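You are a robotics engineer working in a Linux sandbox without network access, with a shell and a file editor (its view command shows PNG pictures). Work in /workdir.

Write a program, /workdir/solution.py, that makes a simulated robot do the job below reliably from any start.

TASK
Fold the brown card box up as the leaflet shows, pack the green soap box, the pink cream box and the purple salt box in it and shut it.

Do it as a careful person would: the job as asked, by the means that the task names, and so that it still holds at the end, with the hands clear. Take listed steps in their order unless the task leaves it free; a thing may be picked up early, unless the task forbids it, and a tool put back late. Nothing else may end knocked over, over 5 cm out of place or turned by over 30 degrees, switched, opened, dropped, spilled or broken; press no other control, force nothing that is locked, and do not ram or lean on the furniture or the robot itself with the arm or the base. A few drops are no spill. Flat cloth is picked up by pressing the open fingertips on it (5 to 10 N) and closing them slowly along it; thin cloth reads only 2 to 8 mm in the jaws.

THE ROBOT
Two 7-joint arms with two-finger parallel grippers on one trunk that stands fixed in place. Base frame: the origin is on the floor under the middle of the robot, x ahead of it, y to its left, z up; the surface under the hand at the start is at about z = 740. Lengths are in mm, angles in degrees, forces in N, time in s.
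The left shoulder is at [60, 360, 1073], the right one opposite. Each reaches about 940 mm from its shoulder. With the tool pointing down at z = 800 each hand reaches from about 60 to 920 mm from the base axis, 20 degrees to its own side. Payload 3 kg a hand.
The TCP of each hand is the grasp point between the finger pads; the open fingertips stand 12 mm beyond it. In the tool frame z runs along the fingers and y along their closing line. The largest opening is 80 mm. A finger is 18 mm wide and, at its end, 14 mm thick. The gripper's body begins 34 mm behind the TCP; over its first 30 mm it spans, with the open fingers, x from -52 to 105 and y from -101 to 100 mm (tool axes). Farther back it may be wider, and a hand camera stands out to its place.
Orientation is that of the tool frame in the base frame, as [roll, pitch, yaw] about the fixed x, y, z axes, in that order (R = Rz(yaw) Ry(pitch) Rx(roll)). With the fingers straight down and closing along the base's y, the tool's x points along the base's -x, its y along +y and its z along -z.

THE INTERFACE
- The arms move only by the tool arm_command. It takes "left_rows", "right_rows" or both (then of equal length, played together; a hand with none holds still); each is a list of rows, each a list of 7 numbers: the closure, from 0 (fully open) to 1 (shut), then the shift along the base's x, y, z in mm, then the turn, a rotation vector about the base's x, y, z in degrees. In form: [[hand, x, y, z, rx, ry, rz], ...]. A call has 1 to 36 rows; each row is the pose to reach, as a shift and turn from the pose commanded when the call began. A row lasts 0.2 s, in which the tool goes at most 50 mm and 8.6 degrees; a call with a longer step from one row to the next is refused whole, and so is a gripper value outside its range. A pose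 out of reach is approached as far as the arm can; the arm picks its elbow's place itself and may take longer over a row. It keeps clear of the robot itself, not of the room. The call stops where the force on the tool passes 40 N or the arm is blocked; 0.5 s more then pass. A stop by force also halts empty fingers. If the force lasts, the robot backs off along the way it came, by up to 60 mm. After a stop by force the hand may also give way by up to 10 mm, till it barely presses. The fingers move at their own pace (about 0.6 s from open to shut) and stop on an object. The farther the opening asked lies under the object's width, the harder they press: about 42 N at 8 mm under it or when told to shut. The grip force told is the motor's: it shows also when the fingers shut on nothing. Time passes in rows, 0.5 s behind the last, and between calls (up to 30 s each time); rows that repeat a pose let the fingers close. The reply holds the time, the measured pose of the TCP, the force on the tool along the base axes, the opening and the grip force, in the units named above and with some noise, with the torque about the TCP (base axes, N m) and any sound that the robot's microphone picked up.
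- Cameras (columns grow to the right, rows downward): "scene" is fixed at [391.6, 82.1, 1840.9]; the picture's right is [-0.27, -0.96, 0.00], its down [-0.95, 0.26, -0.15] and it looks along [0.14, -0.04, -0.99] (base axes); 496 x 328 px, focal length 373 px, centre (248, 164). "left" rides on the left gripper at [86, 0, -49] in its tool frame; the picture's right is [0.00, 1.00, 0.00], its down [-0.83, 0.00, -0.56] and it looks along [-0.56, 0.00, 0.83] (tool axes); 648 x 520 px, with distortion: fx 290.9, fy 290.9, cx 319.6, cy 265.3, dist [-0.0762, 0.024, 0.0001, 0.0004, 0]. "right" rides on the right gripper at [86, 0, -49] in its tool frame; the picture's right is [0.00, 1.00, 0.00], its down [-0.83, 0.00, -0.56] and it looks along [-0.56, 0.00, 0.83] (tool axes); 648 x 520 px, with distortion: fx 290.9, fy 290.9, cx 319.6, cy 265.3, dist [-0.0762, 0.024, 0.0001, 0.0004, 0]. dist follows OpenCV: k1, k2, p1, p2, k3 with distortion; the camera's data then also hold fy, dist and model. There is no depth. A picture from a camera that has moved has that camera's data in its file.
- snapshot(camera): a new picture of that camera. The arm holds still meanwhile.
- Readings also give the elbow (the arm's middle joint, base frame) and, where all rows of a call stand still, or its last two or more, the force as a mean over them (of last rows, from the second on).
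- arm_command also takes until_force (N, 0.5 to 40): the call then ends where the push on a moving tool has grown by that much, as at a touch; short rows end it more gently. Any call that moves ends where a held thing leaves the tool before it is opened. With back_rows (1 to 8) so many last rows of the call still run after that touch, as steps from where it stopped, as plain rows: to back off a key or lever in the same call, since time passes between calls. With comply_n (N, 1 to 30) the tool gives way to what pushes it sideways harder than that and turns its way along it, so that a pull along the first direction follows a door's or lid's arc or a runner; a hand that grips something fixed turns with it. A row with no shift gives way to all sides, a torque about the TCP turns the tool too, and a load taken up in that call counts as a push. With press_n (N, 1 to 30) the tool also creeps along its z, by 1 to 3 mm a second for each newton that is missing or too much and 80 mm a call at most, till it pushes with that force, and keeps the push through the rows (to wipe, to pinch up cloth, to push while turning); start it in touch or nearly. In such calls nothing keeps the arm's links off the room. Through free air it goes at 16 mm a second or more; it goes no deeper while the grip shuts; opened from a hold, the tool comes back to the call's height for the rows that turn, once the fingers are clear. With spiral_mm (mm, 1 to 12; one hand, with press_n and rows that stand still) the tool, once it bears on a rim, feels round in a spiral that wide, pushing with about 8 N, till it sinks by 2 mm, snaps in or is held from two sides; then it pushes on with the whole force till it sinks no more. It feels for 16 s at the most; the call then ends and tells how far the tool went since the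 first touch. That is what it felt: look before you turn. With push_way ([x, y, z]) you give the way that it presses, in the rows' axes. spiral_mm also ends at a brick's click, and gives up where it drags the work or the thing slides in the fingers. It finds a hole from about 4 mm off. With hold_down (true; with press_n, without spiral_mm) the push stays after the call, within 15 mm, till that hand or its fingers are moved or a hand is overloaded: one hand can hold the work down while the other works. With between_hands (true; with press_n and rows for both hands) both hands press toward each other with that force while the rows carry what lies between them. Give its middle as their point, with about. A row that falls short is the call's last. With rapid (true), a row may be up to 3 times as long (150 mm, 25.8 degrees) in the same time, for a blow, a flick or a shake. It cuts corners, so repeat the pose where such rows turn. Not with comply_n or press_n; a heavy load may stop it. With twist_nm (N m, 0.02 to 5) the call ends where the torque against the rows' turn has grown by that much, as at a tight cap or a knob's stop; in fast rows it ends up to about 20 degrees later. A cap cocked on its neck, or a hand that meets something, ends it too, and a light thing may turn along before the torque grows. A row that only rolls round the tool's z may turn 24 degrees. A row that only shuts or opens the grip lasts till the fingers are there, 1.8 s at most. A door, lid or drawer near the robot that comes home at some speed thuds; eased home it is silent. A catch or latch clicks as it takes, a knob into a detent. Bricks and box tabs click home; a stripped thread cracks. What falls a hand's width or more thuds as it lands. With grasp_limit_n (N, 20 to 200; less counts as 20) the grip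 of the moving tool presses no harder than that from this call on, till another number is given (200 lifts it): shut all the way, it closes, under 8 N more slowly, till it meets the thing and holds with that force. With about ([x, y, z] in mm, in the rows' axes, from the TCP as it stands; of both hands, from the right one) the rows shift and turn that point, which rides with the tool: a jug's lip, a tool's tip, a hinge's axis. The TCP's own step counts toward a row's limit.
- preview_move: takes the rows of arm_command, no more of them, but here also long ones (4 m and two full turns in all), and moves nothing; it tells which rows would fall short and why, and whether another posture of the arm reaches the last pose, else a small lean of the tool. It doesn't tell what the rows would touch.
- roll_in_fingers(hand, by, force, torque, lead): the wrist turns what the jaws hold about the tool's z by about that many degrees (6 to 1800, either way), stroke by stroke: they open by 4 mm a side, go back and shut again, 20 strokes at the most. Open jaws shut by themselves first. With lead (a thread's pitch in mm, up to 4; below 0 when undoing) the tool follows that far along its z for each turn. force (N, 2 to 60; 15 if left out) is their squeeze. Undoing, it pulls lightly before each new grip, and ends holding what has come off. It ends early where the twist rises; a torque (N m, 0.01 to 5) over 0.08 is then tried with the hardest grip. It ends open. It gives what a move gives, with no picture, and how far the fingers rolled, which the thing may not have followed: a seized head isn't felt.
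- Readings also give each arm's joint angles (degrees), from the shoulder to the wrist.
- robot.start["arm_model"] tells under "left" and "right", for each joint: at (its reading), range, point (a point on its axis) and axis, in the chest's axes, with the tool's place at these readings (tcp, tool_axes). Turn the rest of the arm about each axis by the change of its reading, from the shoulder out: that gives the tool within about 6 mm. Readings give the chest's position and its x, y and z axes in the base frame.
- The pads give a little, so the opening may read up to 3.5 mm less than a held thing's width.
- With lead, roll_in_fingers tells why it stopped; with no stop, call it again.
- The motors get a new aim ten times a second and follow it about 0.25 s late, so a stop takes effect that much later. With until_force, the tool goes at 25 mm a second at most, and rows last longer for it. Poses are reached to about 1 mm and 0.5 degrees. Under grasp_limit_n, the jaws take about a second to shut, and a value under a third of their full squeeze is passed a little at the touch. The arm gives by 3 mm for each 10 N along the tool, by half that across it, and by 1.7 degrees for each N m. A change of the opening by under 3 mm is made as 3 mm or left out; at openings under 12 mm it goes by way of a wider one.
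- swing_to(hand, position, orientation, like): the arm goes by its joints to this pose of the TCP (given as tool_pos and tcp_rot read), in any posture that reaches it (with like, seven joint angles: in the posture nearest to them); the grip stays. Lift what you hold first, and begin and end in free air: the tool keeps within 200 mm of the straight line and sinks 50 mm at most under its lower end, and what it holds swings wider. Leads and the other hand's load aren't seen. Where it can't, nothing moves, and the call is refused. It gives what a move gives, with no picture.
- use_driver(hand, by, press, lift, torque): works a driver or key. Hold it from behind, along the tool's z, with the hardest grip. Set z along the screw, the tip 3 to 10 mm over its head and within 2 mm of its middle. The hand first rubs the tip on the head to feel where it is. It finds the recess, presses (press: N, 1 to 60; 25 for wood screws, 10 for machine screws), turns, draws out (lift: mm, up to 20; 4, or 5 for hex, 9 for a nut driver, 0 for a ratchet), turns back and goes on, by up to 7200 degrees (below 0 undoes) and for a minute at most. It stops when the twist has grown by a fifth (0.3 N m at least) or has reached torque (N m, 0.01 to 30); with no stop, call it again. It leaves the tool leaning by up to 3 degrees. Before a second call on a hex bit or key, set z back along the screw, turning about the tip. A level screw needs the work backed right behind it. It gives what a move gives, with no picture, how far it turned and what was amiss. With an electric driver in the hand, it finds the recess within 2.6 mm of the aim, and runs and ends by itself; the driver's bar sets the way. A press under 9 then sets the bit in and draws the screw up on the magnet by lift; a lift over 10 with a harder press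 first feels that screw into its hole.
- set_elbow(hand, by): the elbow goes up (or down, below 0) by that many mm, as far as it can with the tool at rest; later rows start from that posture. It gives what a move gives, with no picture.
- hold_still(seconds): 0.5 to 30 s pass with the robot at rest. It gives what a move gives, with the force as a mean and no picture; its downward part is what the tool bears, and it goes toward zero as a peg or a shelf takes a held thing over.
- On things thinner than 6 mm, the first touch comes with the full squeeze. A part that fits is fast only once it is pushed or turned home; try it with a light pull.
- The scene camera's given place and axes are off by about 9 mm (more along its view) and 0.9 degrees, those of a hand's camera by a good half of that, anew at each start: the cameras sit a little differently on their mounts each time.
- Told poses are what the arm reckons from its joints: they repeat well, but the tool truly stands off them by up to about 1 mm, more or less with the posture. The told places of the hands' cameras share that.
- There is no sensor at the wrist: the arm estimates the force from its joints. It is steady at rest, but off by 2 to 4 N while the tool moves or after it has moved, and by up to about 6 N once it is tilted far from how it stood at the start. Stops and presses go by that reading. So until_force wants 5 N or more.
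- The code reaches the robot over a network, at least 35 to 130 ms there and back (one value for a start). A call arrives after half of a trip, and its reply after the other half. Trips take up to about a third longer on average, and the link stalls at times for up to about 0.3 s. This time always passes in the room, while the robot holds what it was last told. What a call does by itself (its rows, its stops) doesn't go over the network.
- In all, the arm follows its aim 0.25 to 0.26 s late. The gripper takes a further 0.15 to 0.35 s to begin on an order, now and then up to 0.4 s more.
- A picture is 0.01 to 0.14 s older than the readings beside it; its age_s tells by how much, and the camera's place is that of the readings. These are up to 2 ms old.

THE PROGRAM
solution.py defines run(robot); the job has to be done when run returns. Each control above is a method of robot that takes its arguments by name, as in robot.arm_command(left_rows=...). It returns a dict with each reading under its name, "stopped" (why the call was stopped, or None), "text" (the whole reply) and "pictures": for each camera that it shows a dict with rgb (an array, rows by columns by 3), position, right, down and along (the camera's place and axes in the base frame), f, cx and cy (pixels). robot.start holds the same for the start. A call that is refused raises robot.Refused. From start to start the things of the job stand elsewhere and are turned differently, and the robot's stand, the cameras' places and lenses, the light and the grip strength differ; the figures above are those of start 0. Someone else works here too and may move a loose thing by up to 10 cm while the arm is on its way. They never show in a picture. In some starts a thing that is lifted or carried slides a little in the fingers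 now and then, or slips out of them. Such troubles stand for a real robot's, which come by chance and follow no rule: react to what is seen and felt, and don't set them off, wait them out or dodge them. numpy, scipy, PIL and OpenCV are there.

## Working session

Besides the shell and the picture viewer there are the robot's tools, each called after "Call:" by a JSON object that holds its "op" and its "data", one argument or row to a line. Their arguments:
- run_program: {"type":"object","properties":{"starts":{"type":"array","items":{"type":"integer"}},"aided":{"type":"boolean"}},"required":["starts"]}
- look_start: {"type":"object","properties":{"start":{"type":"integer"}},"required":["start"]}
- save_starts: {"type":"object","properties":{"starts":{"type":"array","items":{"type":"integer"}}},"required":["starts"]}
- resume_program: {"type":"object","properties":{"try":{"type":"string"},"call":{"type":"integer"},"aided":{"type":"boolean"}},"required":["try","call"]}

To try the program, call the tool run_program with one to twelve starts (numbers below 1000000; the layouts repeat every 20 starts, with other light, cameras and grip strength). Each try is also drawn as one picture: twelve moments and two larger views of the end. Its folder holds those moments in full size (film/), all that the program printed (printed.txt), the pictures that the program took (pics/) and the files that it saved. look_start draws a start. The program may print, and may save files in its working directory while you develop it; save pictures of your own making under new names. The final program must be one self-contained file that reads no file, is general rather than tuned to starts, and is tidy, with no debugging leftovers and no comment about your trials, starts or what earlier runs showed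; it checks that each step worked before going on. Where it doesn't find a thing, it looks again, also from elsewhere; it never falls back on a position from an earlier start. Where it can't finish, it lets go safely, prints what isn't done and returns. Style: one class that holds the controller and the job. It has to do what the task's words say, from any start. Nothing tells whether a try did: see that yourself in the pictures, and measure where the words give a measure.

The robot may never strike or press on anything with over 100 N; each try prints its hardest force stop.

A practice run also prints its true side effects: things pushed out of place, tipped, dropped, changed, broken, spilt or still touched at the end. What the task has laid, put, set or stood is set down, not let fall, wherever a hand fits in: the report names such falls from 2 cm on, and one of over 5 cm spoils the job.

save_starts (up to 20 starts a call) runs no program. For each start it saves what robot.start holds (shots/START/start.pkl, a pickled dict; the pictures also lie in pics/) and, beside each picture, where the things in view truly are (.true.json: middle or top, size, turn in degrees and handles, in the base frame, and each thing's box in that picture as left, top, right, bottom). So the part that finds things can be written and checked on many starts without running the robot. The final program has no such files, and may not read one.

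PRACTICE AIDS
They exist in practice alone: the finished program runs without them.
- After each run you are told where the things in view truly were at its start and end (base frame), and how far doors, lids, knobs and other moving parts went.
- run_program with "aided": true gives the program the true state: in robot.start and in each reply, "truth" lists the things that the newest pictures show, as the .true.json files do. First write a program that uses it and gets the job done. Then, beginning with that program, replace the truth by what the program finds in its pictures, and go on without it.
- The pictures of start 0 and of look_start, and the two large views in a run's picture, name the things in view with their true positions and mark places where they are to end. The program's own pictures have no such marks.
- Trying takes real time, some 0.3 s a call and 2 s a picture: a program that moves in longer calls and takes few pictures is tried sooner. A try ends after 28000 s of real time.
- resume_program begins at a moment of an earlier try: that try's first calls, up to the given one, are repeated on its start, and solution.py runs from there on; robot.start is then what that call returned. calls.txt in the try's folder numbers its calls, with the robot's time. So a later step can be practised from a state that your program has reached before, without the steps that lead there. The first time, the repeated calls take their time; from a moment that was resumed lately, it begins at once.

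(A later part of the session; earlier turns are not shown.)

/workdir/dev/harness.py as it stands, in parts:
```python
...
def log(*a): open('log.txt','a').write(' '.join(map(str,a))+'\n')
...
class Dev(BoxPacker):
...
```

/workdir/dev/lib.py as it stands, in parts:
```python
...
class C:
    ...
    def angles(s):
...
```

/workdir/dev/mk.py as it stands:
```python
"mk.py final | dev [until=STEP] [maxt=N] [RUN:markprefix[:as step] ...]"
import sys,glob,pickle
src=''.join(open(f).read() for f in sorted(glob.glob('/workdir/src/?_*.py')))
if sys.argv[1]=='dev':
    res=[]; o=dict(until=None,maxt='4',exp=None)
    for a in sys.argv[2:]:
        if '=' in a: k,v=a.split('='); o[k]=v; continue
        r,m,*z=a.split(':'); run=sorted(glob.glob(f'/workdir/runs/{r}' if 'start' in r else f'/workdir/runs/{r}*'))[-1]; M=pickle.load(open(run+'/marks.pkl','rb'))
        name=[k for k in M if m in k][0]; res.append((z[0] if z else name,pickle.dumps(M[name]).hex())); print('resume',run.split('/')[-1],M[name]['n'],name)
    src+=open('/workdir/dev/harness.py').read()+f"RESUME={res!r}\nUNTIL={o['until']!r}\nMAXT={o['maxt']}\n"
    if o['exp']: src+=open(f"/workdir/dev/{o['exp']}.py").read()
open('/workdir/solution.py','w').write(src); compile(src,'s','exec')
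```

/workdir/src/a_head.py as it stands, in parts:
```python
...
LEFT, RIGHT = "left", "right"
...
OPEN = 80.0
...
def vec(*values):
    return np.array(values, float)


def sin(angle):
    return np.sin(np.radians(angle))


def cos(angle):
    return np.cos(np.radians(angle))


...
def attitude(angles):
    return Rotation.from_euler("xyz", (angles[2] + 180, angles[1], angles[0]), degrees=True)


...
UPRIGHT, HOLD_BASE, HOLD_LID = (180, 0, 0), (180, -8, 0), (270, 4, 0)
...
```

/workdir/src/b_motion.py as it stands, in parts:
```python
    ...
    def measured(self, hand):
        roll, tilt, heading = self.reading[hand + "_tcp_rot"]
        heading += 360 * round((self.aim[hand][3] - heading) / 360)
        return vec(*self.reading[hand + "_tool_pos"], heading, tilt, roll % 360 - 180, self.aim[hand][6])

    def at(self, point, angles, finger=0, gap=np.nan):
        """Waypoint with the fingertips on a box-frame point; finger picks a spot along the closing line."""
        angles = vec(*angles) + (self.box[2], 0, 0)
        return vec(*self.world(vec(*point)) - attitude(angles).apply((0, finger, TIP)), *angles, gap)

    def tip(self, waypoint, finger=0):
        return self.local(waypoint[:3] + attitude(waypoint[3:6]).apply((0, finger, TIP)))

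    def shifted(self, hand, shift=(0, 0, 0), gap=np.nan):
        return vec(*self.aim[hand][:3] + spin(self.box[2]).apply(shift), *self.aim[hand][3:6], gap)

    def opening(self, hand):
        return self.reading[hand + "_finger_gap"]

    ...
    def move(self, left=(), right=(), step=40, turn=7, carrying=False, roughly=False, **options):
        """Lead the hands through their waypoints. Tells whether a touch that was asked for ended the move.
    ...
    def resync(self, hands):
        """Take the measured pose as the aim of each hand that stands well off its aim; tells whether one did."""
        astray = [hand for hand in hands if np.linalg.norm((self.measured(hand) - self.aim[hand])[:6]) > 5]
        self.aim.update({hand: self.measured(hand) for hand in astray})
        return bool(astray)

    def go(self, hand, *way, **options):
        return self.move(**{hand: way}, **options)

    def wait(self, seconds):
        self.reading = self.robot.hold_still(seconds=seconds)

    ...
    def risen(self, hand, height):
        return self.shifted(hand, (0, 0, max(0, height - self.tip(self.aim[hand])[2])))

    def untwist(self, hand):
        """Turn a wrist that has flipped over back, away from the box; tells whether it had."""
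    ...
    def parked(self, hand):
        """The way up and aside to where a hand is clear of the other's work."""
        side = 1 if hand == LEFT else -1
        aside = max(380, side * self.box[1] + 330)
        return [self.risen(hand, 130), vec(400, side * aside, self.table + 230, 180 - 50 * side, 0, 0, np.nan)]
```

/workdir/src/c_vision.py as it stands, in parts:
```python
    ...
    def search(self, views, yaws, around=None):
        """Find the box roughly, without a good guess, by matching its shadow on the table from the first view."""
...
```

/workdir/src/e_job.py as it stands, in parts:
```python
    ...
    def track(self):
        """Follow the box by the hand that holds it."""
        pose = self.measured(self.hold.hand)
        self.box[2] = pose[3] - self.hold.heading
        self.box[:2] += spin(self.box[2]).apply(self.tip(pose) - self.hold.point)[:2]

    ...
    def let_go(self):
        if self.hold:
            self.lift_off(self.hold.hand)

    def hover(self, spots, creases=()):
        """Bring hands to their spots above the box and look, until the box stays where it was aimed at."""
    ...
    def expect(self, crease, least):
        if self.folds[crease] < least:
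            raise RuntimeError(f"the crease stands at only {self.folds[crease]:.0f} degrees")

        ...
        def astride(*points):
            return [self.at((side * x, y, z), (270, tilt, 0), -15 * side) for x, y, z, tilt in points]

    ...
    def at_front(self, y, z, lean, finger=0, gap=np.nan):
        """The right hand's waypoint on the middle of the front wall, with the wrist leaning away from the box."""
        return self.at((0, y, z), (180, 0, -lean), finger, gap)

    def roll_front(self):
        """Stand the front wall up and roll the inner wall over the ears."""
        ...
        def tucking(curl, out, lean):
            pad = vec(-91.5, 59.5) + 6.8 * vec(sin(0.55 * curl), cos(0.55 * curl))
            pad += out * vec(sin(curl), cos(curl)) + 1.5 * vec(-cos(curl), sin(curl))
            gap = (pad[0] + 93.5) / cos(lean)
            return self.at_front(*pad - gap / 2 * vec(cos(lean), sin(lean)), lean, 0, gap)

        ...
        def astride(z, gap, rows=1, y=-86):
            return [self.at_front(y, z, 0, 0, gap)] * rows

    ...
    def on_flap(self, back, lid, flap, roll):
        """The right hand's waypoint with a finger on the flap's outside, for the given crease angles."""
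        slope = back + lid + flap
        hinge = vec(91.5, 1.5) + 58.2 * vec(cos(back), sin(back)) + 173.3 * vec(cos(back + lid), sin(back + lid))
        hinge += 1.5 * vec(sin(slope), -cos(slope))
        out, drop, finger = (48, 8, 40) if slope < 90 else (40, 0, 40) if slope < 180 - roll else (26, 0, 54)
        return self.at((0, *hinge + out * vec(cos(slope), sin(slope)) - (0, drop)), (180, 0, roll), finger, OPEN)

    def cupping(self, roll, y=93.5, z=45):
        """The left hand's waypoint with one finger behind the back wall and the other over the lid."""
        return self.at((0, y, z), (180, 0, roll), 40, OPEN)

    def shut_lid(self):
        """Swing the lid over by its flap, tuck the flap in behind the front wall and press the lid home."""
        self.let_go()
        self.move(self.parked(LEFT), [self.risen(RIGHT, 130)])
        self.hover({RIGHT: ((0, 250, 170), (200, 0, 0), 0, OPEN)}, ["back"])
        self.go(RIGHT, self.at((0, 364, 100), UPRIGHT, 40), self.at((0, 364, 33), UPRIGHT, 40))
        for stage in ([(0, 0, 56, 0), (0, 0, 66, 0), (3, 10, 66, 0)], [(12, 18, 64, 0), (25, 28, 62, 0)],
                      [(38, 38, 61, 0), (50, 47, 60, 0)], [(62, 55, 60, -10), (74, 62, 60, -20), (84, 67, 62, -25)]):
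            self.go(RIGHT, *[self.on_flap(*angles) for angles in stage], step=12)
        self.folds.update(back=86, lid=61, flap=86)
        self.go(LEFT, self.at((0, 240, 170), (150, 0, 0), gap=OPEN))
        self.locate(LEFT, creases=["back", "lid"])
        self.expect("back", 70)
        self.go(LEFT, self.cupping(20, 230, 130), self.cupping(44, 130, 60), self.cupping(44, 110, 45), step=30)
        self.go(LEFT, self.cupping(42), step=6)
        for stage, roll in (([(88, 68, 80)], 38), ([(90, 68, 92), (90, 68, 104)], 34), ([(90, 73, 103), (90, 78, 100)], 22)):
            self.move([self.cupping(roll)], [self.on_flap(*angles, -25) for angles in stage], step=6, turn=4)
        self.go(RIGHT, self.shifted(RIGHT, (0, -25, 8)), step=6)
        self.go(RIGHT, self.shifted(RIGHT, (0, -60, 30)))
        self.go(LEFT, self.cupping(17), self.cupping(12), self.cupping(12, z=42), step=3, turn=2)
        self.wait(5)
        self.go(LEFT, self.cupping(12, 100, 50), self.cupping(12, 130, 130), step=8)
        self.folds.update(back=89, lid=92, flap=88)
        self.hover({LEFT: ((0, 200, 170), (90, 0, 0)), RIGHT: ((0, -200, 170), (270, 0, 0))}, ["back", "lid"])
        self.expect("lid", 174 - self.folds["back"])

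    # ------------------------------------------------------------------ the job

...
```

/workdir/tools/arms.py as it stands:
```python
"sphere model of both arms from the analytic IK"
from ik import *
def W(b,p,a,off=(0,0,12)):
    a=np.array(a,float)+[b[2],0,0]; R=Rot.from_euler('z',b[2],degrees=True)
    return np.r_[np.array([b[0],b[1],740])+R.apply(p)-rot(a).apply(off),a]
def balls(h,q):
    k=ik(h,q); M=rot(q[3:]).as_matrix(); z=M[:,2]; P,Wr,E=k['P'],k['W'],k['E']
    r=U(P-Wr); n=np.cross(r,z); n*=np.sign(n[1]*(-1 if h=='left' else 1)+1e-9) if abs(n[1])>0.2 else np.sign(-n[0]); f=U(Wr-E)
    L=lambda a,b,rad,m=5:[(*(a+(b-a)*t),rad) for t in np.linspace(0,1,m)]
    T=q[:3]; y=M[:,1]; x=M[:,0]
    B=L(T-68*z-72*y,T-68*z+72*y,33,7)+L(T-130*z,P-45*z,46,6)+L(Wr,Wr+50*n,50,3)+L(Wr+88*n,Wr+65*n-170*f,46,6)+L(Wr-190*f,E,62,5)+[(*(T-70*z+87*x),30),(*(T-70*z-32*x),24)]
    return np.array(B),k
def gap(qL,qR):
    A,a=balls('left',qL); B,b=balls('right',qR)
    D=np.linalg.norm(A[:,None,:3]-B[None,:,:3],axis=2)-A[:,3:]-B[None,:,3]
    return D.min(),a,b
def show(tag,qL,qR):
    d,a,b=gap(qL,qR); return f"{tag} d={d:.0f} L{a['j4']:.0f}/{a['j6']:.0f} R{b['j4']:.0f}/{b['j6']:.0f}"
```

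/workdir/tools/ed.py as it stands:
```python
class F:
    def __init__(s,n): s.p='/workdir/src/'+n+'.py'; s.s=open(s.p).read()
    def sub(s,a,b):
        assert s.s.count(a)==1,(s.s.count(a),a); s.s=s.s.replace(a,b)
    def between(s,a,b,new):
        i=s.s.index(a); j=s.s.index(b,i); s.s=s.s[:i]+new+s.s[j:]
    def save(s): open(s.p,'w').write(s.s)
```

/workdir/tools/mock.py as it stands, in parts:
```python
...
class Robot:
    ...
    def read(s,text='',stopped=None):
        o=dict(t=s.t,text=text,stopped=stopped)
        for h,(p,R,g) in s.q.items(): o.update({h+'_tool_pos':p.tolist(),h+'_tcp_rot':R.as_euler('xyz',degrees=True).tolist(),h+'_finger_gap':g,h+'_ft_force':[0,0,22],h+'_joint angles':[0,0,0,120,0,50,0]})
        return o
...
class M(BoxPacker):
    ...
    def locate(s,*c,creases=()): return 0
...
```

```bash
cd /workdir/tools; cat > post.py <<'E'
"post.py RUN..: extreme joints"
import sys,glob,json,re,numpy as np
for r in sys.argv[1:]:
  for f in sorted(glob.glob(f'/workdir/runs/{r}*/joints.txt')):
    J=[json.loads(l) for l in open(f)]; marks=[(int(m[2]),m[1]) for m in re.finditer(r'--- (.*) \(call (\d+)',open(f.replace('joints','log')).read())]; o=''
    for h in (1,2):
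        A=np.array([j[h] for j in J]); 
        for name,c in (('J1',np.abs(A[:,0])>100),('J3',np.abs(A[:,2])>100),('J5',np.abs(A[:,4])>100),('J7',(A[:,6]>112)|(A[:,6]<-200))):
            if c.any():
                st=[[n for k,n in marks if k<J[i][0]][-1].replace('the ','') for i in np.where(c)[0]]
                o+=f" {'LR'[h-1]}{name}={np.abs(A[:,int(name[1])-1]).max():.0f} x{c.sum()} ({st[0][:16]}..{st[-1][:12]})"
    if o: print(f.split('/')[-2],o)
E
python post.py 052 056; cd ../runs; for r in 056*; do echo -n "$r "; grep -E 'lock_tabs:(894|898)' $r/log.txt | grep -oE 'R [-0-9.,]* F[-0-9,]* g[0-9.]*' | sed -E 's/R [-0-9.]*,[-0-9.]*,([0-9.]*) F[-0-9]*,[-0-9]*,([-0-9]*) /z\1 F\2 /' | head -4 | tr '\n' '|'; echo; done
```

```text
052_start62  RJ5=120 x2 (fold near front ..fold near fr)
052_start64  RJ5=112 x1 (fold near front ..fold near fr)
052_start65  RJ5=126 x2 (fold near front ..fold near fr)
052_start68  RJ5=111 x1 (fold near front ..fold near fr)
052_start71  LJ5=111 x2 (shut lid..shut lid) RJ1=121 x12 (shut lid..shut lid) RJ3=124 x12 (shut lid..shut lid)
056_start56  LJ5=105 x2 (shut lid..shut lid) RJ5=104 x2 (fold near front ..fold near fr)
056_start68  RJ5=111 x2 (fold near front ..fold near fr)
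056_start77  RJ5=115 x2 (fold near front ..fold near fr)
056_start79  RJ1=164 x82 (bring lid within..shut lid) RJ3=120 x47 (bring lid within..shut lid) RJ5=117 x2 (fold near front ..fold near fr)
056_start89  RJ5=110 x1 (fold near front ..fold near fr)
056_start90  RJ5=122 x2 (fold near front ..fold near fr)
056_start94  RJ1=126 x12 (shut lid..shut lid) RJ3=129 x12 (shut lid..shut lid) RJ5=105 x1 (fold near front ..fold near fr)
056_start56 z17.1 F2 g9.0|
056_start60 z17.0 F4 g8.8|
056_start63 z16.6 F4 g9.1|
056_start68 z17.1 F4 g9.0|
056_start77 z17.2 F8 g9.0|
056_start79 z16.9 F7 g9.0|
056_start81 z16.7 F4 g19.8|z16.5 F2 g16.1|z16.3 F2 g15.1|z17.1 F4 g9.1|
056_start87 z16.7 F2 g18.3|z16.5 F2 g15.8|z17.3 F0 g9.0|
056_start89 z16.9 F6 g8.9|
056_start90 z17.0 F12 g9.0|
056_start93 z15.0 F4 g21.6|z14.7 F2 g21.2|z15.0 F2 g20.4|z15.1 F3 g20.4|
056_start94 z16.0 F2 g21.7|z16.3 F2 g19.2|z16.1 F2 g18.9|z16.2 F-0 g16.1|
```

```bash
cd /workdir/runs; S='s/L [-0-9.,]* F[-0-9,]* g[0-9.]* R/R/'; awk '/^173 /,0' 056_start93/log.txt | grep -v -e snap -e 'lift_off' -e bear_down -e ' press' | sed "$S" | cut -c1-175 | head -24
```

```text
177 [279] inspect:645 R -30.8,-165.1,150.5 F-0,-0,-0 g79.8 
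   LOCATE moved 4.6 571.1,152.5,-15.4 err 0.6,-5.4,0.5 front 66/51 top 37/53 0.3s
179 [283] fold_front:914 R -0.1,-142.1,58.5 F2,-1,2 g79.8 
180 [286] fold_front:915 R -0.5,-61.9,63.8 F2,-4,1 g80.0 front=81 feF=89 
181 [288] tuck_inner_wall:880 L 0.1,229.0,129.7 F-1,-1,1 g80.0 brown@577,177,743,-15,1 front=55 feF=88 
182 [291] tuck_inner_wall:882 R 2.6,-71.7,60.2 F-0,-1,3 g17.6 brown@580,186,741,-15,0 inner=64 top=56 front=50 stopped in row 11 (right hand): the force on the tool passed its
183 [293] fold_front:922 R 2.7,-72.0,59.6 F-0,-2,2 g79.8 brown@587,210,741,-15,0 
   TROUBLE a move was cut short (stopped in row 11 (right hand): the force on the tool passed its limit at 42 N (the readings are from after the stop); the commanded pose is n
188 [301] hover:636 R -30.5,-164.8,148.0 F1,-0,0 g80.0 
   LOCATE moved 59.5 587.0,209.8,-15.2 err -0.3,-0.5,0.2 front 51/51 top 50/54 sN 90/90 sF 92/90 1.2s
192 [305] hover:636 R -29.5,-166.4,148.4 F0,0,1 g80.0 
   LOCATE moved 0.2 586.8,209.9,-15.2 err -0.5,-0.4,0.1 front 50/51 top 42/54 sN 90/90 sF 91/90 0.5s
199 [312] inspect:645 R -29.8,-163.8,150.5 F-0,-2,1 g80.0 
   LOCATE moved 0.7 587.1,209.2,-15.3 err -0.0,-1.0,0.1 front 50/51 top 44/54 0.2s
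201 [316] fold_front:914 R -0.6,-140.7,58.3 F1,-1,2 g80.0 
202 [319] fold_front:915 R -0.1,-61.8,63.3 F1,-7,3 g79.6 front=88 feN=90 feF=90 
203 [321] tuck_inner_wall:880 L 0.0,230.8,128.6 F-0,-1,1 g80.0 brown@594,234,743,-15,1 front=55 feN=88 feF=88 
204 [325] tuck_inner_wall:882 R 0.9,-80.0,42.9 F-2,6,23 g56.2 brown@593,231,741,-15,0 inner=89 top=33 front=50 feF=137 feN=137 
205 [327] fold_front:922 R -0.2,-86.7,28.6 F-1,-1,1 g80.0 brown@594,233,741,-15,0 front=46 top=49 inner=59 feN=87 feF=87 
   TROUBLE the inner wall did not go down
210 [334] hover:636 R -30.5,-163.6,149.8 F-0,-1,1 g80.0 
   LOCATE moved 24.5 593.9,232.9,-15.2 err -0.4,-0.4,0.1 front 46/46 top 38/50 sN 90/90 sF 92/90 0.5s
217 [340] inspect:645 R -30.3,-164.9,150.3 F-1,-0,1 g80.0 
   LOCATE moved 0.9 594.4,232.2,-15.3 err 0.1,-1.0,0.0 front 46/46 top 40/50 0.2s
```

```bash
cd /workdir/tools; python - <<'E'
from ed import F
f=F('e_job')
f.between('    def tuck_inner_wall(','        if not 8 < self.opening','''    def tucking(self, curl, out, lean):
        """Waypoint with one pad on the upright front wall and the other on the inner wall, curled that far."""
        pad = vec(-91.5, 59.5) + 6.8 * vec(sin(0.55 * curl), cos(0.55 * curl))
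        pad += out * vec(sin(curl), cos(curl)) + 1.5 * vec(-cos(curl), sin(curl))
        gap = (pad[0] + 93.5) / cos(lean)
        return self.at_front(*pad - gap / 2 * vec(cos(lean), sin(lean)), lean, 0, gap)

    def tuck_inner_wall(self, curl):
        """Close the fingers round the front wall, so that the inner wall swings down behind it."""
        stages = (105, 27, 30), (115, 28, 22), (125, 29, 15), (135, 29, 8), (145, 30, 0), (155, 30, 0), (165, 30, 0)
        self.track()
        self.hold = None
        self.go(LEFT, self.at((0, 85, 14), HOLD_BASE), self.at((0, 230, 130), HOLD_BASE))
        self.resync([LEFT])
        self.go(RIGHT, *[self.tucking(*stage) for stage in stages if stage[0] >= curl],
                *[self.at_front(-88, 29, 0, 0, 6)] * 4, step=8)
''')
f.sub('''        self.go(RIGHT, *astride(16, 30, y=-79), step=8)
        self.go(RIGHT, *astride(16, 0, 6))
        for _ in range(7):
            if self.opening(RIGHT) > 11.5:
                self.go(RIGHT, *astride(16, self.opening(RIGHT) + 1, 3))
                self.go(RIGHT, *astride(16, 0, 4))
''','''        self.go(RIGHT, *astride(19, 30, y=-79), step=8)
        self.go(RIGHT, *astride(19, 0, 6))
        for stroke in range(12):  # the tabs scrape over the base, a little farther with each squeeze
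            if self.opening(RIGHT) > 11.5:
                self.go(RIGHT, *astride(19, self.opening(RIGHT) + 1, 3))
                self.go(RIGHT, *astride(19 + stroke % 3, 0, 4))
''')
f.sub('''        self.track()
        try:
            if self.folds["inner"]:
                self.go(RIGHT, *[self.at_front(y, z, 35, -40, OPEN) for y, z in ((-175, 120), (-175, 35))], step=25)
                self.go(RIGHT, self.at_front(-94, 40, 35, -40), step=10)
            else:
                self.roll_front()
            self.folds.update(front=52, top=36, inner=70)
            self.tuck_inner_wall()
''','''        self.track()
        rolled = self.folds["inner"] > 0
        try:
            if rolled:
                self.go(RIGHT, *[self.at_front(-175, z, 35, -40, OPEN) for z in (120, 35)], step=25)
                self.go(RIGHT, self.at_front(-94, 40, 35, -40), *[self.tucking(130, 29, 35)] * 4, step=10)
            else:
                self.roll_front()
            self.folds.update(front=52, top=50, inner=58)
            self.tuck_inner_wall(135 if rolled else 105)
''')
f.sub('''            self.move(**{hand: [self.risen(hand, 130), self.at(*spot)] for hand, spot in spots.items()}, roughly=True)
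            self.resync(spots)
            if self.locate(*spots, creases=creases) < 25:
''','''            self.move(**{hand: [self.risen(hand, 130), self.at(*spot)] for hand, spot in spots.items()}, roughly=True)
            self.resync(spots)
            if not any(map(self.untwist, spots)) and self.locate(*spots, creases=creases) < 25:
''')
f.sub("        for _ in range(4):\n            self.move(**","        for _ in range(5):\n            self.move(**")
f.save()
f=F('b_motion')
f.between('    def untwist(','    def parked(','''    def untwist(self, hand):
        """Swing an arm whose shoulder or wrist has flipped over back, away from the box; tells whether it did."""
        joints, usual = self.reading[hand + "_joint angles"], list(self.robot.start[hand + "_joint angles"])
        if abs(joints[0]) < 100 and (abs(joints[4]) < 90 or joints[5] > 0):
            return False
        spot = self.parked(hand)[-1]
        self.go(hand, *self.parked(hand), roughly=True)
        with suppress(self.robot.Refused):
            self.reading = self.robot.swing_to(
                hand=hand, position=spot[:3].tolist(), like=usual,
                orientation=attitude(spot[3:6]).as_euler("xyz", degrees=True).tolist())
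        self.aim[hand] = self.measured(hand)
        return True

''')
f.save()
E
cd ..; cat > dev/x4.py <<'E'

_ff=Dev.fold_front
def fold_front(s):
    if s.robot.n<150 and not s.folds['inner'] and not s.failures:
        s.hold=None; s.folds.update(front=52,top=50,inner=58); s.aim={h:s.measured(h) for h in s.aim}; s.aim['left'][6]=s.aim['right'][6]=80; s.bending=['front','top']
    _ff(s)
Dev.fold_front=fold_front
_init=Dev.attempt
def attempt(s,name,step):
    if name=='fold the near back ear' and not s.skip: raise SystemExit
    if name=='shut the lid': s.robot.start={**s.robot.start,'right_joint angles':[14.6,-12.9,7.3,136.5,1.9,56.3,20.6],'left_joint angles':[6.4,2.4,3.0,125.5,-0.2,52.1,9.6]}
    return _init(s,name,step)
Dev.attempt=attempt
E
python dev/mk.py dev exp=x4 "056_start93:roll the" "056_start79:shut the"; cd tools; python mock.py
```

```text
resume 056_start93 126 roll the front wall in and lock it
resume 056_start79 311 shut the lid
The box is folded, packed and shut.
045_start0 477 261
```

Call:
{"op": "resume_program", "data": {
  "try": "056_start93",
  "call": 169,
  "aided": true
}}

```text
start 93: the program ran to its end; ended at 332 s after 39 calls; force stops 2, the hardest at 40 N; side effects: post box front is still touched; post box inner is still touched; picture: runs/057_start93/film.png
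truly, at the start (base frame, mm): brown card box middle [590.0, 206.0, 741.0], turned -12.0 degrees; green soap box middle [599.0, -218.0, 751.0], turned 44.0 degrees; brown card box inside top [590.0, 208.0, 743.0], turned -12.0 degrees; pink cream box middle [712.0, -271.0, 751.0], turned -9.0 degrees; purple salt box middle [811.0, -100.0, 751.0], turned 46.0 degrees; brown card box left side middle [477.0, 231.0, 741.0], turned to -0.0 degrees (shut 90.0, open 0.0); brown card box back wall middle [615.0, 325.0, 741.0], turned to -0.0 degrees (shut 90.0, open 0.0); brown card box left back ear middle [502.0, 346.0, 741.0], turned to 0.0 degrees (shut 90.0, open 0.0); brown card box left front ear middle [453.0, 115.0, 741.0], turned to -0.0 degrees (shut 90.0, open 0.0); brown card box front wall middle [565.0, 88.0, 741.0], turned to -0.0 degrees (shut 90.0, open 0.0); brown card box right side middle [703.0, 182.0, 741.0], turned to -0.0 degrees (shut 90.0, open 0.0); brown card box wall top middle [558.0, 57.0, 741.0], turned to -0.0 degrees (shut 90.0, open 0.0); brown card box right back ear middle [728.0, 297.0, 741.0], turned to 0.0 degrees (shut 90.0, open 0.0); brown card box lid middle [639.0, 438.0, 741.0], turned to 0.0 degrees (shut 90.0, open 0.0); brown card box inner wall middle [552.0, 25.0, 741.0], turned to -0.0 degrees (shut 90.0, open 0.0); brown card box left lid wing middle [537.0, 463.0, 741.0], turned to 0.0 degrees (shut 90.0, open 0.0)
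truly, at the end (base frame, mm): brown card box middle [579.0, 172.0, 742.0], turned -15.0 degrees; green soap box middle [599.0, -218.0, 751.0], turned 44.0 degrees; brown card box inside top [580.0, 174.0, 743.0], turned -15.0 degrees; pink cream box middle [712.0, -271.0, 751.0], turned -9.0 degrees; purple salt box middle [811.0, -100.0, 751.0], turned 46.0 degrees; brown card box front wall middle [555.0, 83.0, 771.0], turned to 89.6 degrees (shut 90.0, open 0.0); brown card box inner wall middle [557.0, 90.0, 771.0], turned to 91.8 degrees (shut 90.0, open 0.0); brown card box wall top middle [556.0, 87.0, 800.0], turned to 88.7 degrees (shut 90.0, open 0.0); brown card box left front ear middle [500.0, 102.0, 771.0], turned to 89.6 degrees (shut 90.0, open 0.0); brown card box left side middle [496.0, 195.0, 771.0], turned to 89.4 degrees (shut 90.0, open 0.0); brown card box right side middle [663.0, 149.0, 771.0], turned to 89.3 degrees (shut 90.0, open 0.0); brown card box lid middle [642.0, 400.0, 742.0], turned to 0.0 degrees (shut 90.0, open 0.0); brown card box left lid wing middle [542.0, 431.0, 742.0], turned to 0.1 degrees (shut 90.0, open 0.0); brown card box right lid wing middle [744.0, 375.0, 742.0], turned to 0.1 degrees (shut 90.0, open 0.0); brown card box back wall middle [611.0, 288.0, 742.0], turned to 0.0 degrees (shut 90.0, open 0.0); brown card box lid flap middle [672.0, 506.0, 742.0], turned to 0.0 degrees (shut 90.0, open 0.0)
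truly, parts that move: brown card box left side turns from 90 (shut) to 0 (open) degrees: -0 at the start, -0 to 157.3 on the way, 89.4 at the end; brown card box back wall turns from 90 (shut) to 0 (open) degrees: -0 at the start, -0.4 to 0.4 on the way, 0 at the end; brown card box left back ear turns from 90 (shut) to 0 (open) degrees: 0 at the start, -66 to 0 on the way, -34.7 at the end; brown card box left front ear turns from 90 (shut) to 0 (open) degrees: -0 at the start, -66 to 150.5 on the way, 89.6 at the end; brown card box front wall turns from 90 (shut) to 0 (open) degrees: -0 at the start, -0 to 90.5 on the way, 89.6 at the end; brown card box right side turns from 90 (shut) to 0 (open) degrees: -0 at the start, -0 to 157.1 on the way, 89.3 at the end; brown card box wall top turns from 90 (shut) to 0 (open) degrees: -0 at the start, -0 to 96.7 on the way, 88.7 at the end; brown card box right back ear turns from 90 (shut) to 0 (open) degrees: 0 at the start, -65.1 to 0.1 on the way, -32.7 at the end
Trouble trying to roll the front wall in and lock it: a move was cut short (stopped in row 12 (left hand): the force on the tool passed its limit at 40 N (the readings are from after the stop); the commanded pose is now the measured one).
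dev stop
```

Call:
{"op": "resume_program", "data": {
  "try": "056_start79",
  "call": 311,
  "aided": true
}}

```text
start 79: the program ran to its end; ended at 675 s after 91 calls; force stops 0; side effects: none; picture: runs/058_start79/film.png
truly, at the start (base frame, mm): brown card box middle [452.0, 136.0, 741.0], turned -2.0 degrees; green soap box middle [511.0, -344.0, 751.0], turned 150.0 degrees; brown card box inside top [453.0, 138.0, 743.0], turned -2.0 degrees; pink cream box middle [416.0, -308.0, 751.0], turned 109.0 degrees; purple salt box middle [530.0, -171.0, 751.0], turned -20.0 degrees; brown card box right side middle [568.0, 131.0, 741.0], turned to -0.0 degrees (shut 90.0, open 0.0); brown card box right back ear middle [573.0, 249.0, 741.0], turned to 0.0 degrees (shut 90.0, open 0.0); brown card box back wall middle [458.0, 257.0, 741.0], turned to -0.0 degrees (shut 90.0, open 0.0); leaflet middle [791.0, 249.0, 873.0], turned -110.0 degrees; brown card box right front ear middle [563.0, 14.0, 741.0], turned to -0.0 degrees (shut 90.0, open 0.0); brown card box front wall middle [447.0, 15.0, 741.0], turned to -0.0 degrees (shut 90.0, open 0.0); brown card box right lid wing middle [567.0, 371.0, 741.0], turned to 0.0 degrees (shut 90.0, open 0.0); brown card box left side middle [337.0, 141.0, 741.0], turned to -0.0 degrees (shut 90.0, open 0.0); brown card box wall top middle [446.0, -17.0, 741.0], turned to -0.0 degrees (shut 90.0, open 0.0); brown card box lid middle [462.0, 372.0, 741.0], turned to 0.0 degrees (shut 90.0, open 0.0); brown card box left back ear middle [342.0, 258.0, 741.0], turned to 0.0 degrees (shut 90.0, open 0.0)
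truly, at the end (base frame, mm): brown card box middle [439.0, -111.0, 741.0], turned 3.0 degrees; green soap box middle [407.0, -87.0, 754.0], turned 94.0 degrees; brown card box inside top [438.0, -110.0, 743.0], turned 3.0 degrees; pink cream box middle [450.0, -152.0, 754.0], turned 4.0 degrees; purple salt box middle [472.0, -82.0, 754.0], turned 3.0 degrees; brown card box wall top middle [444.0, -200.0, 799.0], turned to 93.8 degrees (shut 90.0, open 0.0); brown card box lid flap middle [420.0, 188.0, 859.0], turned to 56.7 degrees (shut 90.0, open 0.0); brown card box front wall middle [444.0, -203.0, 771.0], turned to 89.5 degrees (shut 90.0, open 0.0); brown card box inner wall middle [444.0, -196.0, 770.0], turned to 85.5 degrees (shut 90.0, open 0.0); brown card box right front ear middle [501.0, -196.0, 771.0], turned to 89.6 degrees (shut 90.0, open 0.0); brown card box left front ear middle [387.0, -203.0, 771.0], turned to 89.6 degrees (shut 90.0, open 0.0); brown card box lid middle [425.0, 113.0, 791.0], turned to 24.9 degrees (shut 90.0, open 0.0); brown card box right lid wing middle [504.0, 109.0, 812.0], turned to 98.7 degrees (shut 90.0, open 0.0); brown card box left lid wing middle [347.0, 99.0, 812.0], turned to 99.6 degrees (shut 90.0, open 0.0); brown card box right side middle [525.0, -106.0, 771.0], turned to 90.0 degrees (shut 90.0, open 0.0); brown card box left side middle [352.0, -116.0, 771.0], turned to 89.9 degrees (shut 90.0, open 0.0)
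truly, parts that move: brown card box right side turns from 90 (shut) to 0 (open) degrees: -0 at the start, -0 to 158.1 on the way, 90 at the end; brown card box right back ear turns from 90 (shut) to 0 (open) degrees: 0 at the start, -68 to 161.7 on the way, 88.3 at the end; brown card box back wall turns from 90 (shut) to 0 (open) degrees: -0 at the start, -0.3 to 90.5 on the way, 5.5 at the end; brown card box right front ear turns from 90 (shut) to 0 (open) degrees: -0 at the start, -68.4 to 152.6 on the way, 89.6 at the end; brown card box front wall turns from 90 (shut) to 0 (open) degrees: -0 at the start, -0 to 90.5 on the way, 89.5 at the end; brown card box right lid wing turns from 90 (shut) to 0 (open) degrees: 0 at the start, 0 to 166.3 on the way, 98.7 at the end; brown card box left side turns from 90 (shut) to 0 (open) degrees: -0 at the start, -0 to 156.8 on the way, 89.9 at the end; brown card box wall top turns from 90 (shut) to 0 (open) degrees: -0 at the start, -0 to 94.1 on the way, 93.8 at the end
Trouble trying to shut the lid: the crease stands at only 57 degrees.
Trouble trying to shut the lid: the crease stands at only -36 degrees.
Trouble trying to shut the lid: the crease stands at only -26 degrees.
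Trouble trying to shut the lid: the crease stands at only -2 degrees.
Trouble trying to shut the lid: the crease stands at only -1 degrees.
dev stop
```

```bash
cd /workdir; cd runs; grep -v -e snap -e lift_off -e bear_down -e ' press' 057_start93/log.txt | cut -c1-160 | sed -n '5,11p'; echo; grep -v -e snap 058_start79/log.txt | sed -E 's/ (green|pink|purple)@[-0-9,]*//g' | cut -c1-200 | sed -n '2,42p'
```

```text
135 [279] inspect:648 L 0.3,85.2,3.9 F-2,2,18 g80.0 R -30.3,-164.7,150.0 F-0,0,0 g79.8 
   LOCATE moved 1.0 571.9,157.2,-15.5 err 0.1,-0.4,0.3 front 50/51 top 54/53 0.3s
137 [284] fold_front:920 L -0.6,84.7,3.9 F-3,1,19 g80.0 R 0.1,-142.8,58.3 F-1,-0,2 g79.8 
138 [287] fold_front:921 R 0.8,-71.6,50.1 F2,-2,2 g38.4 brown@576,167,742,-16,0 front=83 feN=89 feF=89 stopped in row 12 (left hand): the force on the tool pass
139 [289] fold_front:928 R 0.5,-70.9,51.0 F1,-0,2 g79.6 front=54 feN=88 feF=87 
   TROUBLE a move was cut short (stopped in row 12 (left hand): the force on the tool passed its limit at 40 N (the readings are from after the stop); the comma
145 [298] hover:639 L -0.4,85.3,129.2 F-0,-0,0 g80.0 R -29.4,-165.8,149.2 F-0,-0,0 g79.6 

--- shut the lid (call 312)
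313 [491] lift_off:627 R 1.4,164.5,4.3 F-1,-3,18 g75.6 
314 [492] lift_off:628 R 0.7,164.2,22.6 F-1,0,2 g75.6 top=88 
315 [494] lift_off:629 R 0.8,164.1,129.5 F-2,1,0 g75.6 
316 [495] shut_lid:1105 L 10.9,501.7,217.6 F-1,-0,-1 g79.6 R 0.7,164.1,129.9 F-2,2,2 g75.6 
317 [498] hover:639 R 0.9,233.5,161.9 F-2,1,-0 g79.6 right hand out of reach, approached as far as the arm can: row 10 (row 10: joint 1 at its end (1 is at the shoulder); short by 9.0 mm and 6.0 degre
318 [502] untwist:228 R -77.8,-324.1,218.1 F0,2,2 g79.6 feN=90 feF=90 
319 [504] untwist:230 
320 [508] hover:639 R 0.2,248.8,170.9 F-2,2,1 g79.6 
   LOCATE moved 0.6 442.0,-119.6,6.0 err 2.1,1.2,0.1 back 0/0 0.2s
322 [511] shut_lid:1107 R 0.0,323.2,33.1 F-1,1,2 g79.6 leaflet@799,261,873,-109,0 
323 [513] shut_lid:1110 R -0.3,288.5,82.5 F-0,2,5 g79.6 flap=68 back=11 
324 [516] shut_lid:1110 R -0.1,192.5,201.7 F-1,3,2 g79.6 brown@441,-125,741,6,0 flap=71 lid=5 back=42 
325 [520] shut_lid:1110 R -0.2,31.4,235.6 F-1,3,4 g79.6 flap=88 lid=11 back=75 beN=89 
326 [524] shut_lid:1110 R 0.1,-126.6,108.3 F-0,-0,1 g79.6 flap=79 lid=60 
327 [526] shut_lid:1112 L -0.1,239.5,169.3 F-1,-1,-1 g79.6 flap=76 lid=62 
   LOCATE moved 5.9 440.9,-125.4,6.0 err 0.8,-1.5,0.1 back 85/75 lid 62/62 0.2s
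329 [529] shut_lid:1115 L 0.7,81.1,71.9 F-2,-2,-2 g79.6 back=84 flap=74 lid=64 
330 [530] shut_lid:1116 L 0.3,65.6,71.9 F-4,0,2 g80.0 back=90 lid=58 flap=82 
331 [532] shut_lid:1118 L -0.2,62.6,69.3 F-1,0,-1 g79.8 R -0.0,-130.6,87.0 F-0,0,3 g79.4 brown@439,-126,741,6,0 lid=66 flap=81 
332 [533] shut_lid:1118 L 0.6,61.8,65.9 F-2,3,-4 g80.0 R -0.1,-125.3,76.6 F-0,-3,3 g79.0 brown@439,-125,744,5,1 back=86 flap=90 lid=75 
333 [535] shut_lid:1118 L 1.1,57.4,66.6 F-6,9,13 g79.0 R 0.4,-131.7,50.5 F-2,-4,12 g79.2 brown@440,-126,741,6,0 top=94 back=90 lid=73 inner=85 flap=95 
334 [536] shut_lid:1119 L 1.5,56.1,66.1 F-3,4,13 g79.6 R -0.8,-155.0,55.1 F-1,3,2 g79.6 brown@440,-128,741,6,0 flap=92 
335 [537] shut_lid:1120 L 1.5,56.0,66.1 F-4,5,14 g79.6 R -0.3,-215.0,85.1 F-1,2,3 g79.6 
336 [539] shut_lid:1121 L 1.0,54.3,55.7 F-4,2,9 g79.2 lid=87 flap=31 
337 [545] shut_lid:1122 L 1.0,54.2,55.3 F-2,0,9 g79.6 flap=27 
338 [548] shut_lid:1123 L 0.1,91.2,137.4 F-2,-1,-2 g79.6 lid=54 back=73 flap=45 
339 [552] hover:639 L 0.4,200.2,169.4 F-1,-1,0 g79.6 R -0.0,-201.2,169.8 F-2,-1,2 g79.6 back=52 
340 [554] untwist:228 R -76.0,-324.3,217.8 F1,1,3 g79.6 
341 [558] untwist:230 
342 [560] hover:639 L 0.2,199.9,169.4 F-0,-1,-0 g79.6 R -0.3,-199.8,170.9 F-1,1,3 g79.6 
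   LOCATE moved 5.3 443.0,-130.4,6.2 err 2.2,-1.6,0.2 back 50/52 lid 57/54 0.4s
   TROUBLE the crease stands at only 57 degrees
345 [562] lift_off:628 L -1.0,204.8,194.8 F-1,-1,-2 g79.6 
346 [562] lift_off:629 L -1.0,204.7,194.7 F-1,-1,-2 g79.6 
347 [564] lift_off:628 R -1.9,-194.4,195.7 F-2,1,3 g79.6 
348 [564] lift_off:629 R -2.2,-194.7,195.5 F-2,1,3 g79.6 
349 [567] shut_lid:1105 L 12.5,511.9,217.3 F-2,-1,-2 g79.6 R -2.0,-194.8,195.3 F-0,1,2 g79.6 
350 [570] hover:639 R 0.3,250.4,170.6 F-2,1,2 g79.6 brown@439,-113,741,5,0 flap=40 lid=21 back=19 
   LOCATE moved 6.7 440.7,-124.4,5.1 err 0.8,-11.7,-0.2 back -17/18 0.1s
352 [572] shut_lid:1107 R -0.0,325.0,33.5 F-0,-0,4 g79.6 brown@438,-107,741,4,0 flap=46 lid=12 back=0 
```

```bash
cd /workdir/tools; cat > lid.py <<'E'
"lid.py RUN..: true back/lid/flap and the flap's edge through the closing"
import sys,glob,re,numpy as np
c=lambda a:np.cos(np.radians(a)); s=lambda a:np.sin(np.radians(a))
for r in sys.argv[1:]:
  for f in sorted(glob.glob(f'/workdir/runs/{r}*/log.txt')):
    cur={}; o=f.split('/')[-2][-2:]; on=0; k=0
    for l in open(f):
        if l.startswith('--- shut'): on=1
        if 'LOCATE' in l:
            if on==1 and 'lid' in l: on=2; o+=' e'+re.search(r'err \S+?,(\S+?),',l)[1]+' '+' '.join(re.findall(r'-?\d+/-?\d+',l))
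            continue
        for a,v in re.findall(r' (\w+)=(-?\d+)',l): cur[a]=int(v)
        if on==2 and 'shut_lid' in l:
            k+=1
            if 2<=k<=5:
                b,d,p=cur['back'],cur['lid'],cur['flap']; y=91.5+58.2*c(b)+173.3*c(b+d)+48.7*c(b+d+p); z=1.5+58.2*s(b)+173.3*s(b+d)+48.7*s(b+d+p)
                R=re.search(r'R \S+?,(\S+?),(\S+) F\S+?,(\S+) ',l); L=re.search(r'L \S+ F\S+?,(\S+) ',l)
                o+=f" | {b},{d},{p} ({y:.0f},{z:.0f})"+(f" L{L[1]}" if k>3 else '')
    if on==2: print(o)
E
python lid.py 052 056 058; cd ../runs; awk '/--- shut/,0' 056_start56/log.txt | grep -v -e snap | sed -E 's/ (green|pink|purple)@[-0-9,]*//g' | cut -c1-150 | sed -n '14,22p'
```

```text
62 e-0.8 81/74 65/64 | 89,58,86 (-82,115) | 89,64,86 (-87,97) | 89,69,99 (-79,77) L3,1 | 87,82,95 (-81,44) L3,2
64 e1.8 83/73 62/63 | 88,58,89 (-78,117) | 88,66,87 (-86,93) | 87,70,99 (-77,80) L1,-0 | 87,82,99 (-77,44) L2,2
65 e0.9 83/74 62/63 | 88,59,85 (-82,116) | 88,66,82 (-89,95) | 88,68,99 (-77,83) L1,1 | 88,82,94 (-82,41) L1,0
66 e-1.6 82/84 63/64 | 89,58,87 (-81,115) | 89,64,86 (-87,97) | 89,68,100 (-78,80) L3,1 | 87,82,94 (-82,44) L2,2
68 e1.7 82/74 57/64 | 89,59,83 (-85,114) | 89,66,83 (-90,92) | 89,69,100 (-78,77) L3,-0 | 87,82,95 (-81,44) L3,2
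71 e-0.5 83/74 64/64 | 88,59,91 (-78,113) | 88,65,86 (-86,97) | 86,71,99 (-76,80) L2,3 | 86,82,95 (-80,47) L1,4
75 e-1.4 82/74 63/64 | 89,58,89 (-80,114) | 89,64,85 (-88,97) | 89,68,98 (-80,80) L1,-0 | 87,82,96 (-80,44) L1,2
56 e-0.6 85/74 60/60 | 90,56,90 (-79,116) | 90,65,85 (-90,91) | 86,72,97 (-78,77) L2,-0 | 86,82,93 (-82,47) L2,2
60 e-0.7 84/74 64/64 | 88,59,88 (-80,114) | 88,66,86 (-87,93) | 87,70,99 (-77,80) L1,1 | 87,82,96 (-80,44) L-0,3
63 e0.3 85/84 65/64 | 85,63,84 (-80,113) | 87,68,83 (-88,92) | 87,70,98 (-78,80) L5,-1 | 87,83,94 (-81,41) L4,2
68 e0.8 84/73 61/63 | 90,57,90 (-80,113) | 90,65,86 (-89,90) | 88,68,101 (-76,83) L3,-0 | 88,82,101 (-76,41) L1,0
77 e-1.1 84/74 60/63 | 90,57,89 (-81,114) | 90,65,83 (-91,92) | 90,68,100 (-79,77) L3,-2 | 87,83,93 (-82,41) L2,0
81 e-0.6 83/73 61/63 | 87,60,88 (-79,114) | 87,67,85 (-86,94) | 87,70,100 (-76,80) L0,2 | 87,82,94 (-82,44) L-0,-0
87 e-0.3 84/74 64/64 | 86,62,86 (-80,112) | 86,69,82 (-88,92) | 86,71,96 (-78,81) L2,1 | 86,82,94 (-81,47) L-1,3
89 e-1.4 84/74 61/64 | 88,59,88 (-80,114) | 88,67,83 (-89,92) | 86,71,96 (-78,81) L1,0 | 86,82,93 (-82,47) L1,2
90 e1.4 85/74 64/64 | 84,64,82 (-81,114) | 86,69,82 (-88,92) | 86,72,97 (-78,77) L0,-3 | 86,82,93 (-82,47) L2,1
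94 e-1.0 87/74 62/60 | 90,57,86 (-83,115) | 90,64,84 (-90,94) | 90,68,98 (-81,77) L3,0 | 87,83,93 (-82,41) L2,1
79 e-1.5 85/75 62/62 | 90,58,82 (-87,114) | 90,66,81 (-93,89) | 86,75,90 (-84,70) L3,-4 | 90,73,95 (-84,63) L9,13
   LOCATE moved 6.2 467.0,-143.5,6.5 err 1.1,-0.6,-0.1 back 85/74 lid 60/60 0.2s
307 [487] shut_lid:1109 L 0.4,81.4,72.3 F1,1,0 g79.7 brown@466,-142,741,7,0 back=84 flap=81 lid=63 
308 [488] shut_lid:1110 L 0.1,64.7,72.5 F-2,3,3 g79.7 back=90 lid=56 flap=90 
309 [490] shut_lid:1112 L -0.2,62.7,69.1 F-1,2,-1 g80.0 R 0.6,-129.5,86.1 F-0,0,1 g80.0 lid=65 flap=85 
310 [491] shut_lid:1112 L 0.3,61.5,66.3 F-1,2,-0 g80.0 R 0.2,-124.1,75.8 F-0,-2,0 g79.7 brown@467,-145,741,7,0 back=86 lid=72 flap=97 
311 [492] shut_lid:1112 L 0.4,57.4,59.9 F-0,2,2 g80.0 R 0.3,-130.3,46.6 F-0,-1,0 g79.7 lid=82 flap=93 beF=90 
312 [494] shut_lid:1113 R 0.1,-154.7,53.8 F0,2,-0 g80.0 
313 [495] shut_lid:1114 R -0.0,-214.6,83.9 F1,2,-2 g80.0 
314 [497] shut_lid:1115 L 0.5,55.1,49.6 F-1,3,2 g79.7 back=88 lid=94 flap=86 
```

```bash
cd /workdir/tools; python - <<'E'
from ed import F
f=F('e_job')
f.sub('''self.at_front(-175, z, 35, -40, OPEN)''','''self.at_front(-175, z, 40, -40, OPEN)''')
f.sub('''self.at_front(-94, 40, 35, -40), *[self.tucking(130, 29, 35)] * 4''','''self.at_front(-94, 40, 40, -40), *[self.tucking(130, 29, 40)] * 4''')
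f.between('    def shut_lid(','    # ------------------------------------------------------------------ the job','''    def swing_lid(self):
        """Get a finger onto the flap's outside, wherever the lid stands, and draw the lid over the tray."""
        back, lid, flap = max(self.folds["back"], 0), max(self.folds["lid"], 0), self.folds["flap"]
        y, z = self.tip(self.on_flap(back, lid, flap, 0), 40)[1:] + (14 * sin(back + lid + flap), 0)
        self.go(RIGHT, self.risen(RIGHT, z + 70), self.at((0, y, z + 70), UPRIGHT, 40, OPEN), self.at((0, y, z), UPRIGHT, 40))
        way = [(0, 0, 56, 0), (0, 0, 66, 0), (3, 10, 66, 0), (12, 18, 64, 0), (25, 28, 62, 0), (38, 38, 61, 0),
               (50, 47, 60, 0), (62, 55, 60, -10), (74, 62, 60, -20)]
        way = [angles for angles in way if back + lid < 10 or angles[0] + angles[1] > back + lid]
        self.go(RIGHT, *[self.on_flap(*angles) for angles in (*way, (84, 67, 62, -25))], step=12)
        self.folds.update(back=86, lid=61, flap=86)

    def tuck_flap(self):
        """With the left hand round the back wall and lid, push the flap in and lower it behind the front wall."""
        def load():
            return self.reading["left_ft_force"][2] + self.reading["right_ft_force"][2]

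        def lower(roll, *way):
            self.move([self.cupping(roll)], [self.on_flap(*angles, -25) for angles in way], step=6, turn=4)

        self.go(LEFT, self.cupping(20, 230, 130), self.cupping(44, 130, 60), self.cupping(44, 110, 45), step=30)
        self.go(LEFT, self.cupping(42), step=6)
        lower(38, (88, 68, 80))
        free = load()
        for flap in (109, 118, 127):
            lower(34, (90, 68, 92), (90, 68, flap))
            lower(22, (90, 73, flap), (90, 78, flap - 3))
            if load() - free < 12:
                return
        raise RuntimeError("the flap does not go in behind the front wall")

    def is_shut(self):
        self.hover({LEFT: ((0, 200, 170), (90, 0, 0)), RIGHT: ((0, -200, 170), (270, 0, 0))}, ["back", "lid"])
        return self.folds["back"] + self.folds["lid"] > 174

    def shut_lid(self):
        """Swing the lid over by its flap, tuck the flap in and press the lid home."""
        self.let_go()
        if self.failures:
            self.go(RIGHT, self.risen(RIGHT, 290), self.at((0, -200, 290), (230, 0, 0)), roughly=True)
            self.folds["flap"] = 50
            if self.is_shut():
                return
        self.go(LEFT, *self.parked(LEFT))
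        if not self.failures:
            self.hover({RIGHT: ((0, 250, 170), (200, 0, 0), 0, OPEN)}, ["back"])
        self.swing_lid()
        self.go(LEFT, self.at((0, 240, 170), (150, 0, 0), gap=OPEN))
        self.locate(LEFT, creases=["back", "lid"])
        self.expect("back", 70)
        self.tuck_flap()
        self.go(RIGHT, self.shifted(RIGHT, (0, -25, 8)), step=6)
        self.go(RIGHT, self.shifted(RIGHT, (0, -60, 30)))
        self.go(LEFT, self.cupping(17), self.cupping(12), self.cupping(12, z=42), step=3, turn=2)
        self.wait(5)
        self.go(LEFT, self.cupping(12, 100, 50), self.cupping(12, 130, 130), step=8)
        self.folds.update(back=89, lid=92, flap=88)
        if not self.is_shut():
            raise RuntimeError("the lid has sprung open")

''')
f.save()
E
cd ..; cat > dev/x4.py <<'E'

_init=Dev.attempt
def attempt(s,name,step):
    if name=='shut the lid': s.robot.start={**s.robot.start,'right_joint angles':[14.6,-12.9,7.3,136.5,1.9,56.3,20.6],'left_joint angles':[6.4,2.4,3.0,125.5,-0.2,52.1,9.6]}
    return _init(s,name,step)
Dev.attempt=attempt
_tf=Dev.tuck_flap
def tuck_flap(s):
    _tf(s) if s.failures else _bad(s)
def _bad(s):
    _of=s.on_flap
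    s.on_flap=lambda b,l,f,r:_of(b,l,f-25 if f>100 else f,r)
    try: _tf(s)
    finally: del s.on_flap
    log('BAD went in'); raise RuntimeError('test')
Dev.tuck_flap=tuck_flap
E
sed -i 's/f-25 if f>100 else f/90 if f>100 else f/' dev/x4.py
python dev/mk.py dev exp=x4 maxt=3 "056_start79:shut the"; cd tools; python mock.py
```

```text
resume 056_start79 311 shut the lid
The box is folded, packed and shut.
045_start0 476 259
```

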